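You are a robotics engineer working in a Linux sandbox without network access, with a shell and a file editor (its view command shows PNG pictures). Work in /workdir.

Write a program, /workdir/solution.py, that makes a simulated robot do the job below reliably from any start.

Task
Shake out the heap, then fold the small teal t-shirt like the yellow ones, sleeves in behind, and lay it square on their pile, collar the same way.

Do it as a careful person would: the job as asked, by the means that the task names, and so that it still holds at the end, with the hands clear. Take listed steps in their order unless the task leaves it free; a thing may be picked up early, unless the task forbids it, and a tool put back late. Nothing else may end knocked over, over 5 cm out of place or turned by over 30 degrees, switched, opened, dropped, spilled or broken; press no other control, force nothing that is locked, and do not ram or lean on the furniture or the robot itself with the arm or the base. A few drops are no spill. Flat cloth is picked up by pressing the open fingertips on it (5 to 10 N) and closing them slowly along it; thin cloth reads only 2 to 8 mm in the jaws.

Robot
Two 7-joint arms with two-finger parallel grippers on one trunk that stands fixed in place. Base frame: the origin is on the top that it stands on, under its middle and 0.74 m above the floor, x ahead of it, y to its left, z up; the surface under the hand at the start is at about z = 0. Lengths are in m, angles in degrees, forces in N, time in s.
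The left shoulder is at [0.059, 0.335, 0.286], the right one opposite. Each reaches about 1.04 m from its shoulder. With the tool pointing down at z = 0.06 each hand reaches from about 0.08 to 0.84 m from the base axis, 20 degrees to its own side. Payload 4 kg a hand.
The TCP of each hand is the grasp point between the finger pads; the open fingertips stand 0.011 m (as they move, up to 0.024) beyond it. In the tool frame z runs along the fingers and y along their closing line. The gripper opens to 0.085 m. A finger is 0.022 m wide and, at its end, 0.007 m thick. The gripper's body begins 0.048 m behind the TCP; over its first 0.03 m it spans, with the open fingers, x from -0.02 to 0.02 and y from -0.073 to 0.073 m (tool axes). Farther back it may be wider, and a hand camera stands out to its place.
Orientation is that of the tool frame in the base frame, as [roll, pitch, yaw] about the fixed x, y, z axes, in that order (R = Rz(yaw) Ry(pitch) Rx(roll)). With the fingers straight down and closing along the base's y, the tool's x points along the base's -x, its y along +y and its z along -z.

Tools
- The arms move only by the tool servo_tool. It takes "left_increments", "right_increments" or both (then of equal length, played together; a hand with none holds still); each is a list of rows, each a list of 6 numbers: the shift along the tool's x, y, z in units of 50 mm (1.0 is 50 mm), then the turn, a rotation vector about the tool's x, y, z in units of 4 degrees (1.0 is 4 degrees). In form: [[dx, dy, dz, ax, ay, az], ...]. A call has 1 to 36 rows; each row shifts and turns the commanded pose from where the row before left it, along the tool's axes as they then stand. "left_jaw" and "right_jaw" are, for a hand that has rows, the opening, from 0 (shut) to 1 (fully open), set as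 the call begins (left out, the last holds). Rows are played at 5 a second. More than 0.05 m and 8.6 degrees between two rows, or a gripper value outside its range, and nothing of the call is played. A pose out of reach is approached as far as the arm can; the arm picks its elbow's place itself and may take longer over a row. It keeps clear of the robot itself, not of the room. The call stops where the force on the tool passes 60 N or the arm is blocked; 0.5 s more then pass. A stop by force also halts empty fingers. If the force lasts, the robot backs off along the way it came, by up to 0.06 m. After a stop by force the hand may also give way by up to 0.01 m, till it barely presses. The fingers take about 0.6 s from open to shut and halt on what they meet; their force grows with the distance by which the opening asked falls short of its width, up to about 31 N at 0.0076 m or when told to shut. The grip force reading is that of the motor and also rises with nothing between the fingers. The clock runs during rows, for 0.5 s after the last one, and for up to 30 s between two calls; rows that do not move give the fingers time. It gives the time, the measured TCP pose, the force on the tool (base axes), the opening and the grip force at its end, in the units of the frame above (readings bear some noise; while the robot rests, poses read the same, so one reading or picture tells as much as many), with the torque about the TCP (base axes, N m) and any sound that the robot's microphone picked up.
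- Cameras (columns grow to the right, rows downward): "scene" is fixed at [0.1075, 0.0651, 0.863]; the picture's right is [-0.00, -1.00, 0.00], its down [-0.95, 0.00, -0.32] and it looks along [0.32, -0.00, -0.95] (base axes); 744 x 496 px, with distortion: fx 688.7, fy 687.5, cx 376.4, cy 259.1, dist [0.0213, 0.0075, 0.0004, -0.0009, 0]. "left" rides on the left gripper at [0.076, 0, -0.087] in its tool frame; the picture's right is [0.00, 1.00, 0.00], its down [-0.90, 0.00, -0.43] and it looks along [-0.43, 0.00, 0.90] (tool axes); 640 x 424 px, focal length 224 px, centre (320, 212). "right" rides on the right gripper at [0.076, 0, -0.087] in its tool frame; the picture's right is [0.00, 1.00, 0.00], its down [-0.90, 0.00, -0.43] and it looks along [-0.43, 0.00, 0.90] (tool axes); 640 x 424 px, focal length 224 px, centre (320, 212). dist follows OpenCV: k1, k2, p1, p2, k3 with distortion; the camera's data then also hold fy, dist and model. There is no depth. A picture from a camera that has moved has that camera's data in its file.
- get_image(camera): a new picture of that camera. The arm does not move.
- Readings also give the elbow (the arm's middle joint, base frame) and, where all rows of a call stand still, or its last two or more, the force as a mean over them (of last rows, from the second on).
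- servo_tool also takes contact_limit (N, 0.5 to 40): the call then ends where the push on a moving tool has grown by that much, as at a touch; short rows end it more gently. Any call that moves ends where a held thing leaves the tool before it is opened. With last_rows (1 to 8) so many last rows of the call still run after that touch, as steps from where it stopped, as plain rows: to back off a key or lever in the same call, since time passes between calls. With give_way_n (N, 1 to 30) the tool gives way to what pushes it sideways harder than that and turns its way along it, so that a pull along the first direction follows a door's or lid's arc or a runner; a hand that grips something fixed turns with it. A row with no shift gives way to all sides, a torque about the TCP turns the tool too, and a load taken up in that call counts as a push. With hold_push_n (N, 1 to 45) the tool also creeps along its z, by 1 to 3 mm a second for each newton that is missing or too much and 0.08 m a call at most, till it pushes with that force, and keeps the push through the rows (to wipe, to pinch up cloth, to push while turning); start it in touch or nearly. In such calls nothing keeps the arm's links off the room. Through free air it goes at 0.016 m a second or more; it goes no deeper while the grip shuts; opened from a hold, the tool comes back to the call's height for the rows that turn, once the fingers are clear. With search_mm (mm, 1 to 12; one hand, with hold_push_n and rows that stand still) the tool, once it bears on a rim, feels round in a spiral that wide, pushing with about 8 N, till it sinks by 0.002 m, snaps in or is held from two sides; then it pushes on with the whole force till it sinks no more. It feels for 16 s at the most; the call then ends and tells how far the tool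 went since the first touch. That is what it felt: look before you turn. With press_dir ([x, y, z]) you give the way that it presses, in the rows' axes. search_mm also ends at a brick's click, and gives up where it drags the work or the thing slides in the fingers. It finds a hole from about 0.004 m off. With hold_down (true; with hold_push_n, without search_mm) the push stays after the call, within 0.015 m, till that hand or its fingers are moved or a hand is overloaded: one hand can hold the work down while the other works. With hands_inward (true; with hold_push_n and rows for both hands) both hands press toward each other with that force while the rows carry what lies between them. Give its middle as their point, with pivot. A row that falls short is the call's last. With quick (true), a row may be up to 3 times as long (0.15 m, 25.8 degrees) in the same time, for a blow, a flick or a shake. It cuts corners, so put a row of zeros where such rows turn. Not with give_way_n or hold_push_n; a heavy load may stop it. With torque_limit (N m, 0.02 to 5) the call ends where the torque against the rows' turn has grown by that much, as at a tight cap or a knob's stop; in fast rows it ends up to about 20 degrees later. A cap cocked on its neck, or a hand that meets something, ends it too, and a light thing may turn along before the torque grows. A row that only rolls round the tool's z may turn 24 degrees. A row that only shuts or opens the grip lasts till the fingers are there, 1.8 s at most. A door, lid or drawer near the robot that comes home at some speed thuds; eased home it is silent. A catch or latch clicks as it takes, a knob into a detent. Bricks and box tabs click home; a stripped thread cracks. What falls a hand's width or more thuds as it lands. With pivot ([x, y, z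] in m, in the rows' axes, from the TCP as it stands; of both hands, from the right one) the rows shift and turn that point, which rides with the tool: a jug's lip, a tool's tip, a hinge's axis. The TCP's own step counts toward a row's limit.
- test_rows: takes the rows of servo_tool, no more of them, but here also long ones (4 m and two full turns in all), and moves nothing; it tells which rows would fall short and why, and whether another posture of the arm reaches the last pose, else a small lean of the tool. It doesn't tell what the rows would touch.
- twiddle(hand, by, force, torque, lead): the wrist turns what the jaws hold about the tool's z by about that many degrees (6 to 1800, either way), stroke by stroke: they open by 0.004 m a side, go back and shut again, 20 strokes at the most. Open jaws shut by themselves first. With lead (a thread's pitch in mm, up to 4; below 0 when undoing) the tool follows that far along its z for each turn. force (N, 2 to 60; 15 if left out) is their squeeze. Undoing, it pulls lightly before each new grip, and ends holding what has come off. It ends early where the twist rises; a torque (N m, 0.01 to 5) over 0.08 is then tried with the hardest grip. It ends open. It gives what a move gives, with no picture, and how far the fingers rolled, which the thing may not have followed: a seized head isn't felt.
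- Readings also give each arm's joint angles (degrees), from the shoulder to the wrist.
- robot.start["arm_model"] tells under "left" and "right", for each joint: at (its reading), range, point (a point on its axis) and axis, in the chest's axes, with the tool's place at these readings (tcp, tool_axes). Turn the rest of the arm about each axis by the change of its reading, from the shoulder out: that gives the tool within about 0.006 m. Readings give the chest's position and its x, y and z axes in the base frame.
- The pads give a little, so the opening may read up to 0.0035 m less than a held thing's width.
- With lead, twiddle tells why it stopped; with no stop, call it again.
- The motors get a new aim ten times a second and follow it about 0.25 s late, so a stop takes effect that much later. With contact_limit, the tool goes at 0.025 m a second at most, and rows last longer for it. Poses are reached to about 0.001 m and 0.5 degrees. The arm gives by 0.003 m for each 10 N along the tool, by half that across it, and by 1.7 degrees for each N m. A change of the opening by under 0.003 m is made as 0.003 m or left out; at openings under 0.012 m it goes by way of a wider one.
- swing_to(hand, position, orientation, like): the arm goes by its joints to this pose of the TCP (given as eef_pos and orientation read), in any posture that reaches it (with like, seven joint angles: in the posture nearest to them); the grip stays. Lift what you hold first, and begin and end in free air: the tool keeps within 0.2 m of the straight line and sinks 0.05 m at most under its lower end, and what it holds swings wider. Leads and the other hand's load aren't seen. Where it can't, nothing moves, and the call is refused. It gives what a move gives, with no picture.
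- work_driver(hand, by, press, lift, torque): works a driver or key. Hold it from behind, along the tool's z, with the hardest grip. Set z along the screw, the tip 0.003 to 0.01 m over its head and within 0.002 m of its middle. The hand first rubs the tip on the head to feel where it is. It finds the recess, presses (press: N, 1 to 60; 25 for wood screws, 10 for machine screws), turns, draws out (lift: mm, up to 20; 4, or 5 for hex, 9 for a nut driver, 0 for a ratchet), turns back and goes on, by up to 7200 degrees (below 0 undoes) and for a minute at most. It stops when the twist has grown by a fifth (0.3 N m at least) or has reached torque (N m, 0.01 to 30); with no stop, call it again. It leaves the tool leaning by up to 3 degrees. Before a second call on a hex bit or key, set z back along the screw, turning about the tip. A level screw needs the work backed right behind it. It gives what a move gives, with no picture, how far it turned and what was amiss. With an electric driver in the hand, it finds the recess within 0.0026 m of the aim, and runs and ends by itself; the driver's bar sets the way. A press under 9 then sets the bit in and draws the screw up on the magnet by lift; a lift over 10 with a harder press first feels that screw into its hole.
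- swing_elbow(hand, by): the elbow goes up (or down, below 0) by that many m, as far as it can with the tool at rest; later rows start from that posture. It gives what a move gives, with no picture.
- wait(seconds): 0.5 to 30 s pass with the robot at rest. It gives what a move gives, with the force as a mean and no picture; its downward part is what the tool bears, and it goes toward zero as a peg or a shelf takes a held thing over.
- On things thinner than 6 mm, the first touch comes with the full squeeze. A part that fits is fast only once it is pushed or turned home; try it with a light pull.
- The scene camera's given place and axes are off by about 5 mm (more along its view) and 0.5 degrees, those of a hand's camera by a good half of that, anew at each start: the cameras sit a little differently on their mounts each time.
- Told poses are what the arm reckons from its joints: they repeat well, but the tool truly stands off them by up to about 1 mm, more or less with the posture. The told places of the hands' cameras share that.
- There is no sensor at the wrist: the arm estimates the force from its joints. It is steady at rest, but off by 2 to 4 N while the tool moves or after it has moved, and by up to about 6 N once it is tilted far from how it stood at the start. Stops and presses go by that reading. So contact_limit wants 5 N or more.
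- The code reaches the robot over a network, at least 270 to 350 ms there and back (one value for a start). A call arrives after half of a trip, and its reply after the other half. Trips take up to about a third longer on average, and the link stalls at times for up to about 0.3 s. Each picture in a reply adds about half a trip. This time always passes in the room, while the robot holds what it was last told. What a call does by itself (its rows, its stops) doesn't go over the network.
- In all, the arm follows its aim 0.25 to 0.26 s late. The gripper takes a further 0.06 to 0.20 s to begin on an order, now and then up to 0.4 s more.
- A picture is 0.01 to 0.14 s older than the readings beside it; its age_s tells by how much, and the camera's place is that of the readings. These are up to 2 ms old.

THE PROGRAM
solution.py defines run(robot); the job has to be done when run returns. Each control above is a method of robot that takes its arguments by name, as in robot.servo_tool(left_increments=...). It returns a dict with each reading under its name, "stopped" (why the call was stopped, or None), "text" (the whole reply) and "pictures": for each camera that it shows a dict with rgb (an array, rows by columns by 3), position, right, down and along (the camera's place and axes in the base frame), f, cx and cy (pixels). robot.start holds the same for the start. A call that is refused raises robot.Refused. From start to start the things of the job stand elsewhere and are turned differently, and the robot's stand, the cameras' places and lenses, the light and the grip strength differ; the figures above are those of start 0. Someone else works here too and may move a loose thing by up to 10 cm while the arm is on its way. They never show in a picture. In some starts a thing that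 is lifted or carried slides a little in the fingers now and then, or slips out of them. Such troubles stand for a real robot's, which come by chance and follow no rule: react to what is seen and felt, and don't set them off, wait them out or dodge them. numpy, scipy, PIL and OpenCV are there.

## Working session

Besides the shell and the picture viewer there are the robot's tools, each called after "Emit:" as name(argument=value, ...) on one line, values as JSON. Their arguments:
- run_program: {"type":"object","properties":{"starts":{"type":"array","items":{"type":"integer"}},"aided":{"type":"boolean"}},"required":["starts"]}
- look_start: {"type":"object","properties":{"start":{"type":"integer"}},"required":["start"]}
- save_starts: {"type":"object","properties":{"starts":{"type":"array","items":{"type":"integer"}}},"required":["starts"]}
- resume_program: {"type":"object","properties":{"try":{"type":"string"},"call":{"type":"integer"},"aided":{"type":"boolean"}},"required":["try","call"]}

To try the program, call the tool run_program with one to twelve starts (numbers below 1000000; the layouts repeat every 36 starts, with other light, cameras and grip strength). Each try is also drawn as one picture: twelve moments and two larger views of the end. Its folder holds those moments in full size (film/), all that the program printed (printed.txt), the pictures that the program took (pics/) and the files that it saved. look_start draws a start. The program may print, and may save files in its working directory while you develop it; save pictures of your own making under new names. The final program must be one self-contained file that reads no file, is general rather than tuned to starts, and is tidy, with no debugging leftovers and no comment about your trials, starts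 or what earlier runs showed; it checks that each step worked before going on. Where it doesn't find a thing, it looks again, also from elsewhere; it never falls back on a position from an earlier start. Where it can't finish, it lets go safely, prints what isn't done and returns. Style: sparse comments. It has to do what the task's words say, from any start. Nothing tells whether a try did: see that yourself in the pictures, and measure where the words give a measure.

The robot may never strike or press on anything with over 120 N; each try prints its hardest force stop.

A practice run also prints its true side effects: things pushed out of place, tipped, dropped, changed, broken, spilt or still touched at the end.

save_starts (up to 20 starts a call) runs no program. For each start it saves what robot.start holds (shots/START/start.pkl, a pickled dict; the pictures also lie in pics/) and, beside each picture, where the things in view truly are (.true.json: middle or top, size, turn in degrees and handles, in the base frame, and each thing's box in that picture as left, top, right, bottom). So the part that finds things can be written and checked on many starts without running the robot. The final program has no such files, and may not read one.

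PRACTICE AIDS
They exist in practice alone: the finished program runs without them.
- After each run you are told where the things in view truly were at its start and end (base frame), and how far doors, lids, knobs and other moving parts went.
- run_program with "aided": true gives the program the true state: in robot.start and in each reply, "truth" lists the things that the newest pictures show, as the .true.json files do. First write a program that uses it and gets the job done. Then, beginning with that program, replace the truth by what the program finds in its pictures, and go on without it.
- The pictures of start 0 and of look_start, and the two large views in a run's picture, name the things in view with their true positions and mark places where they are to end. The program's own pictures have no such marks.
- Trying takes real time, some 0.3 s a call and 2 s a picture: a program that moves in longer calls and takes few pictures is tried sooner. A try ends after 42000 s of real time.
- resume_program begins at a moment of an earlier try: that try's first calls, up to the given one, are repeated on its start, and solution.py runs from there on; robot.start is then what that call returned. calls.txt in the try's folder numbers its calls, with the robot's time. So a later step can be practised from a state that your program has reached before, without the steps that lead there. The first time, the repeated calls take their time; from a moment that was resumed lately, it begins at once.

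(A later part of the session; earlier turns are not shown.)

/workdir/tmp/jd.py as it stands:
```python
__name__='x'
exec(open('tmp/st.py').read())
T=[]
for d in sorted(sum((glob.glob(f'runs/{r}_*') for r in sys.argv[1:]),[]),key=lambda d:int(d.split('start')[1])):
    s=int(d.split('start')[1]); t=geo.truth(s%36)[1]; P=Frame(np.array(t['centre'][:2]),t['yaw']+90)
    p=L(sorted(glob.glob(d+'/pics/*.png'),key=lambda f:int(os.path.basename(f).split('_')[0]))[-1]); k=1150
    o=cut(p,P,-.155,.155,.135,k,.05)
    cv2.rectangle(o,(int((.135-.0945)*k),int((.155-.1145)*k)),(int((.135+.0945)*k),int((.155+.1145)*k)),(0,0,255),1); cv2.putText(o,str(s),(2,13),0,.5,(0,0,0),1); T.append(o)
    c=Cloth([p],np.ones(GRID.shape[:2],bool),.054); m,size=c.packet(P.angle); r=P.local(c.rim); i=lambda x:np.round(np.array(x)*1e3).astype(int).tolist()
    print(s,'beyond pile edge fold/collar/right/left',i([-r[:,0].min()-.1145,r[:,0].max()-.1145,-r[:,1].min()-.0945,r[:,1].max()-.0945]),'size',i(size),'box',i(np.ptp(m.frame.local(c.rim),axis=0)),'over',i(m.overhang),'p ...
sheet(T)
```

```bash
cd /workdir; python tmp/un4.py 640 039:1159 039:1168 039:1174; cp tmp/a.jpg tmp/b.jpg; python tmp/jd.py 039; python tmp/t24.py 039
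```

```text
1159 s/241_left.png flare 0.022 collar 0.006 over 0.012
1159 s/531_left.png flare 0.024 collar -0.003 over 0.012
1159 s/824_left.png flare 0.027 collar -0.002 over 0.013
1168 s/185_left.png flare 0.029 collar 0.001 over 0.014
1174 /188_right.png flare 0.015 collar -0.008 over 0.004
1174 /388_right.png flare 0.027 collar -0.008 over 0.007
1153 beyond pile edge fold/collar/right/left [2, 10, 3, 11] size [243, 199] box [243, 202] over 4 print -2 turn 2
1156 beyond pile edge fold/collar/right/left [5, -8, 6, -2] size [225, 187] box [225, 195] over 6 print -4 turn -4
1159 beyond pile edge fold/collar/right/left [7, -3, -3, 6] size [231, 180] box [232, 192] over 9 print 0 turn 1
1162 beyond pile edge fold/collar/right/left [9, -5, -11, 4] size [233, 173] box [233, 182] over 11 print 2 turn -0
1165 beyond pile edge fold/collar/right/left [8, -8, 6, -1] size [227, 185] box [228, 190] over 9 print 0 turn -4
1168 beyond pile edge fold/collar/right/left [-4, 0, 9, -5] size [221, 176] box [220, 181] over 9 print 6 turn -5
1171 beyond pile edge fold/collar/right/left [3, -1, 4, 1] size [233, 181] box [233, 185] over 9 print -3 turn -3
1174 beyond pile edge fold/collar/right/left [-2, 11, 10, 3] size [239, 197] box [237, 200] over 4 print -8 turn -2
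1177 beyond pile edge fold/collar/right/left [3, -3, -2, -5] size [226, 169] box [225, 182] over 12 print 7 turn -4
1183 beyond pile edge fold/collar/right/left [1, -10, 0, 4] size [220, 181] box [219, 194] over 9 print 1 turn 0
1184 beyond pile edge fold/collar/right/left [-10, 6, -5, 5] size [224, 178] box [225, 187] over 10 print 2 turn -1
1187 beyond pile edge fold/collar/right/left [1, 5, 2, 3] size [233, 188] box [233, 194] over 5 print -1 turn 2
039_start1153 edges [4, 9, 3, 10] size [243, 199] box [242, 202] out 4 collar -6 turn 0 ok
039_start1156 edges [8, -8, 6, -3] size [225, 187] box [229, 193] out 6 collar 5 turn -5 ok
039_start1159 edges [6, -3, -3, 6] size [231, 180] box [232, 192] out 9 collar 4 turn -0 its halves do not cover each other
039_start1162 edges [9, -4, -8, 2] size [233, 173] box [234, 182] out 11 collar 2 turn -2 ok
039_start1165 edges [8, -7, 7, 0] size [227, 185] box [229, 196] out 9 collar 3 turn -5 ok
039_start1168 edges [-3, 0, 8, -2] size [221, 176] box [226, 195] out 9 collar 8 turn -6 ok
039_start1171 edges [5, -2, 8, 0] size [233, 181] box [232, 197] out 9 collar 0 turn -5 ok
039_start1174 edges [2, 8, 9, 5] size [239, 197] box [239, 203] out 4 collar -5 turn -3 ok
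039_start1177 edges [5, -4, -2, -3] size [226, 169] box [230, 184] out 11 collar 0 turn -2 ok
039_start1183 edges [2, -13, 4, -1] size [220, 181] box [219, 192] out 9 collar 1 turn -2 ok
039_start1184 edges [-5, 2, -3, 5] size [224, 178] box [226, 191] out 10 collar -4 turn -2 ok
039_start1187 edges [2, 3, -1, 5] size [233, 189] box [234, 193] out 5 collar 0 turn 2 ok
```

View /workdir/tmp/a.jpg

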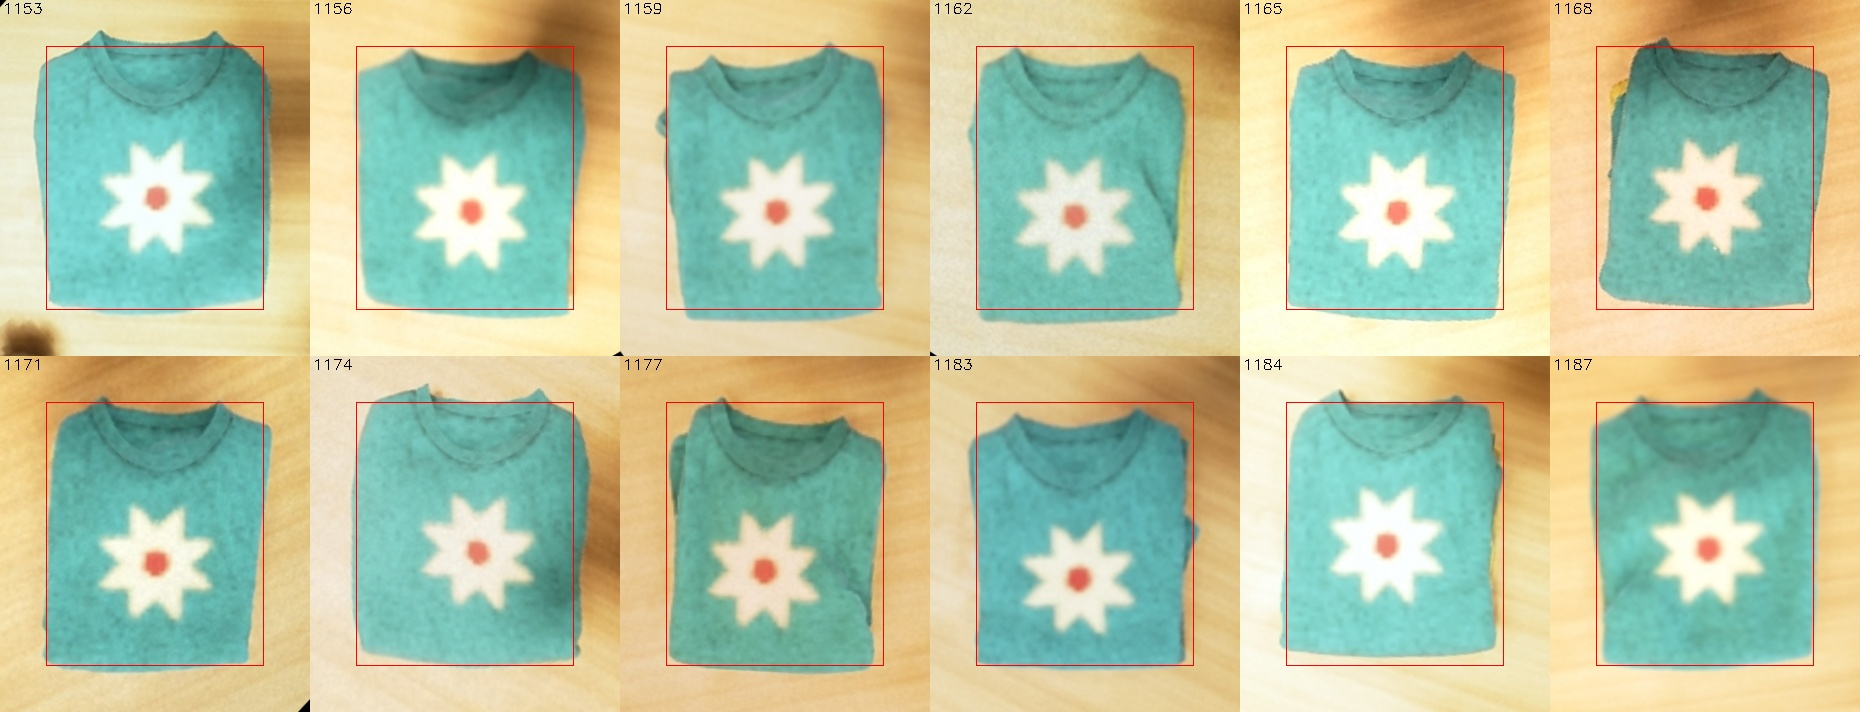

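View /workdir/tmp/b.jpg

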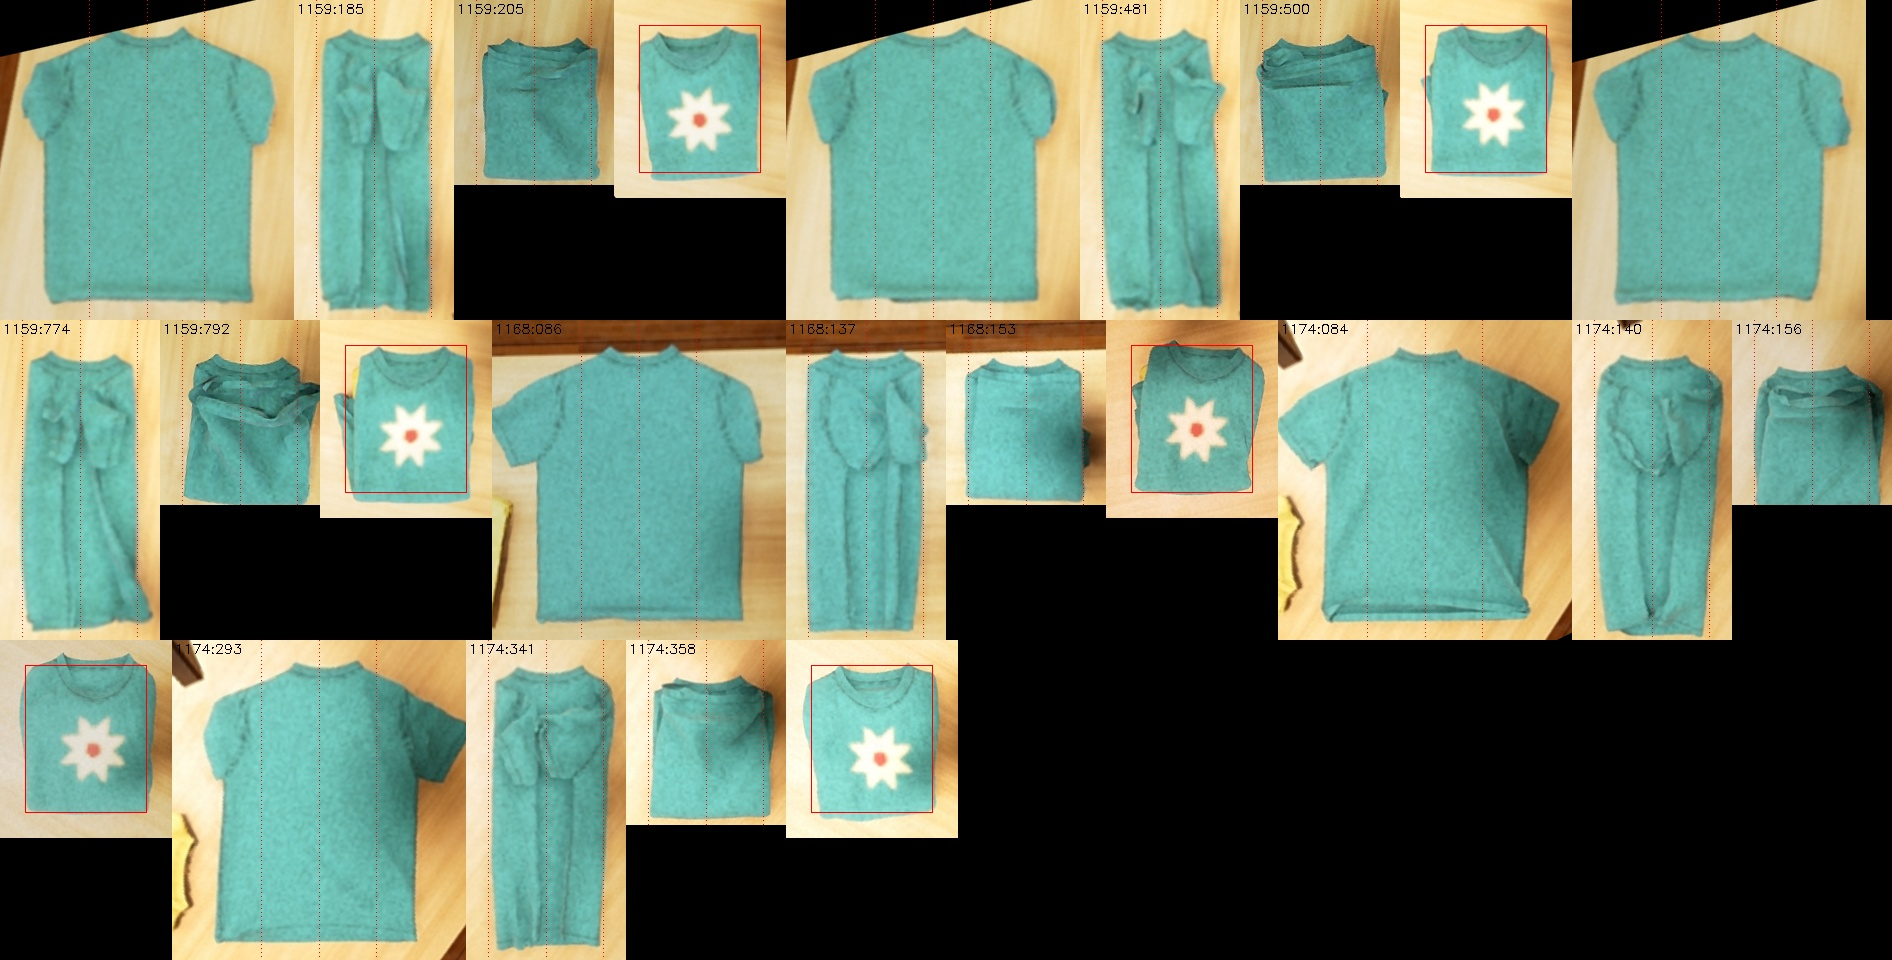

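View /workdir/runs/039_start1159/film.png

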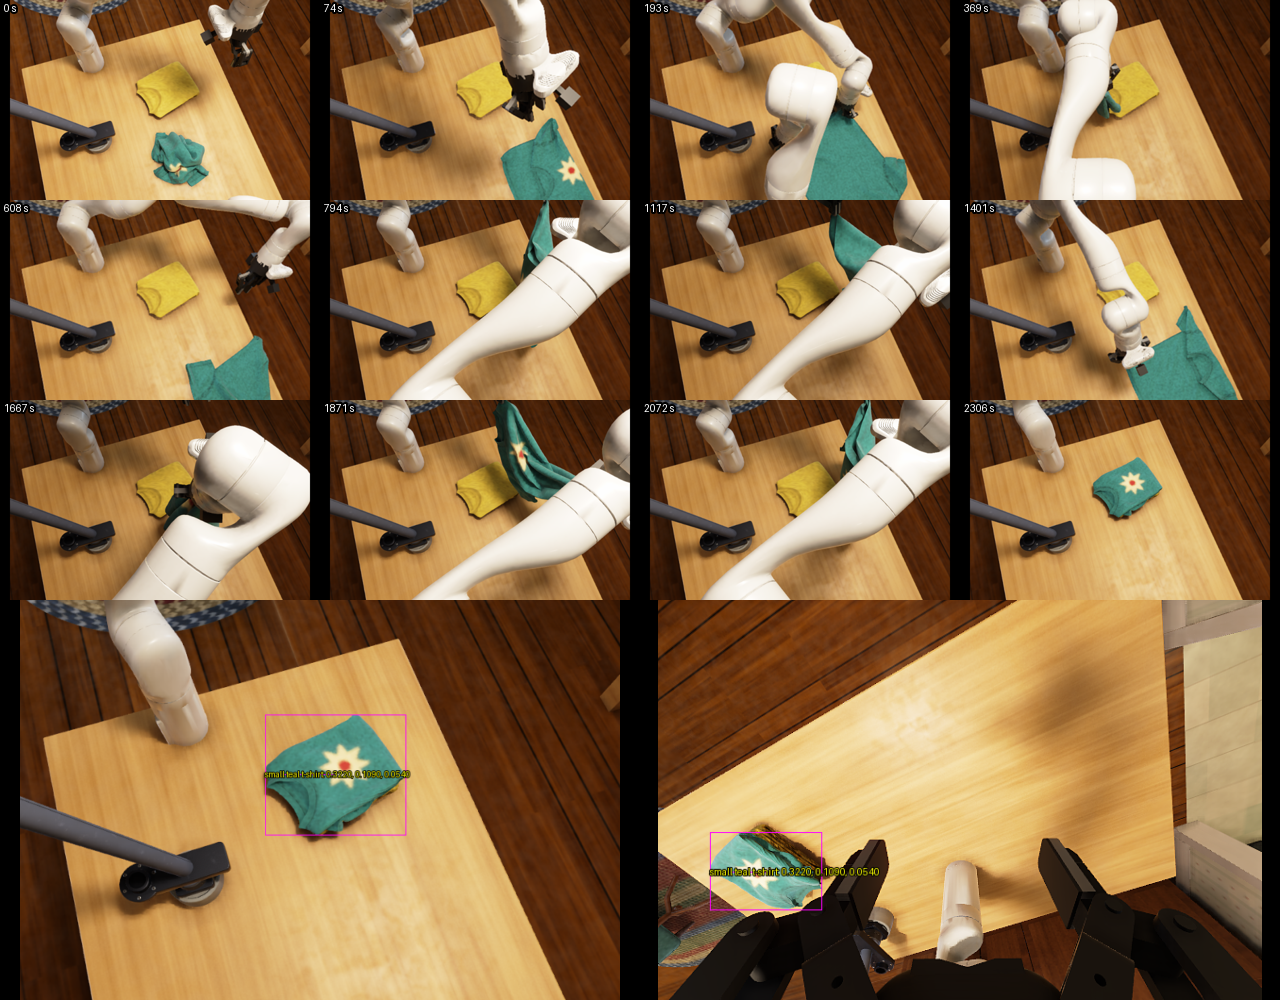

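```bash
cd /workdir && cmp solution.py runs/039_start1159/solution.py && echo same; grep -nE 'open\(|truth|pickle|import os|log\(' solution.py; grep -n 'print(' solution.py | grep -v shows_print
```

```text
same
1065:        print(f"Going on from a fresh look: {trouble}.")
1310:                print(f"Checking the fold: {trouble}.")
1425:        print(f"The teal shirt does not lie neatly folded on the pile: {trouble}.")
```

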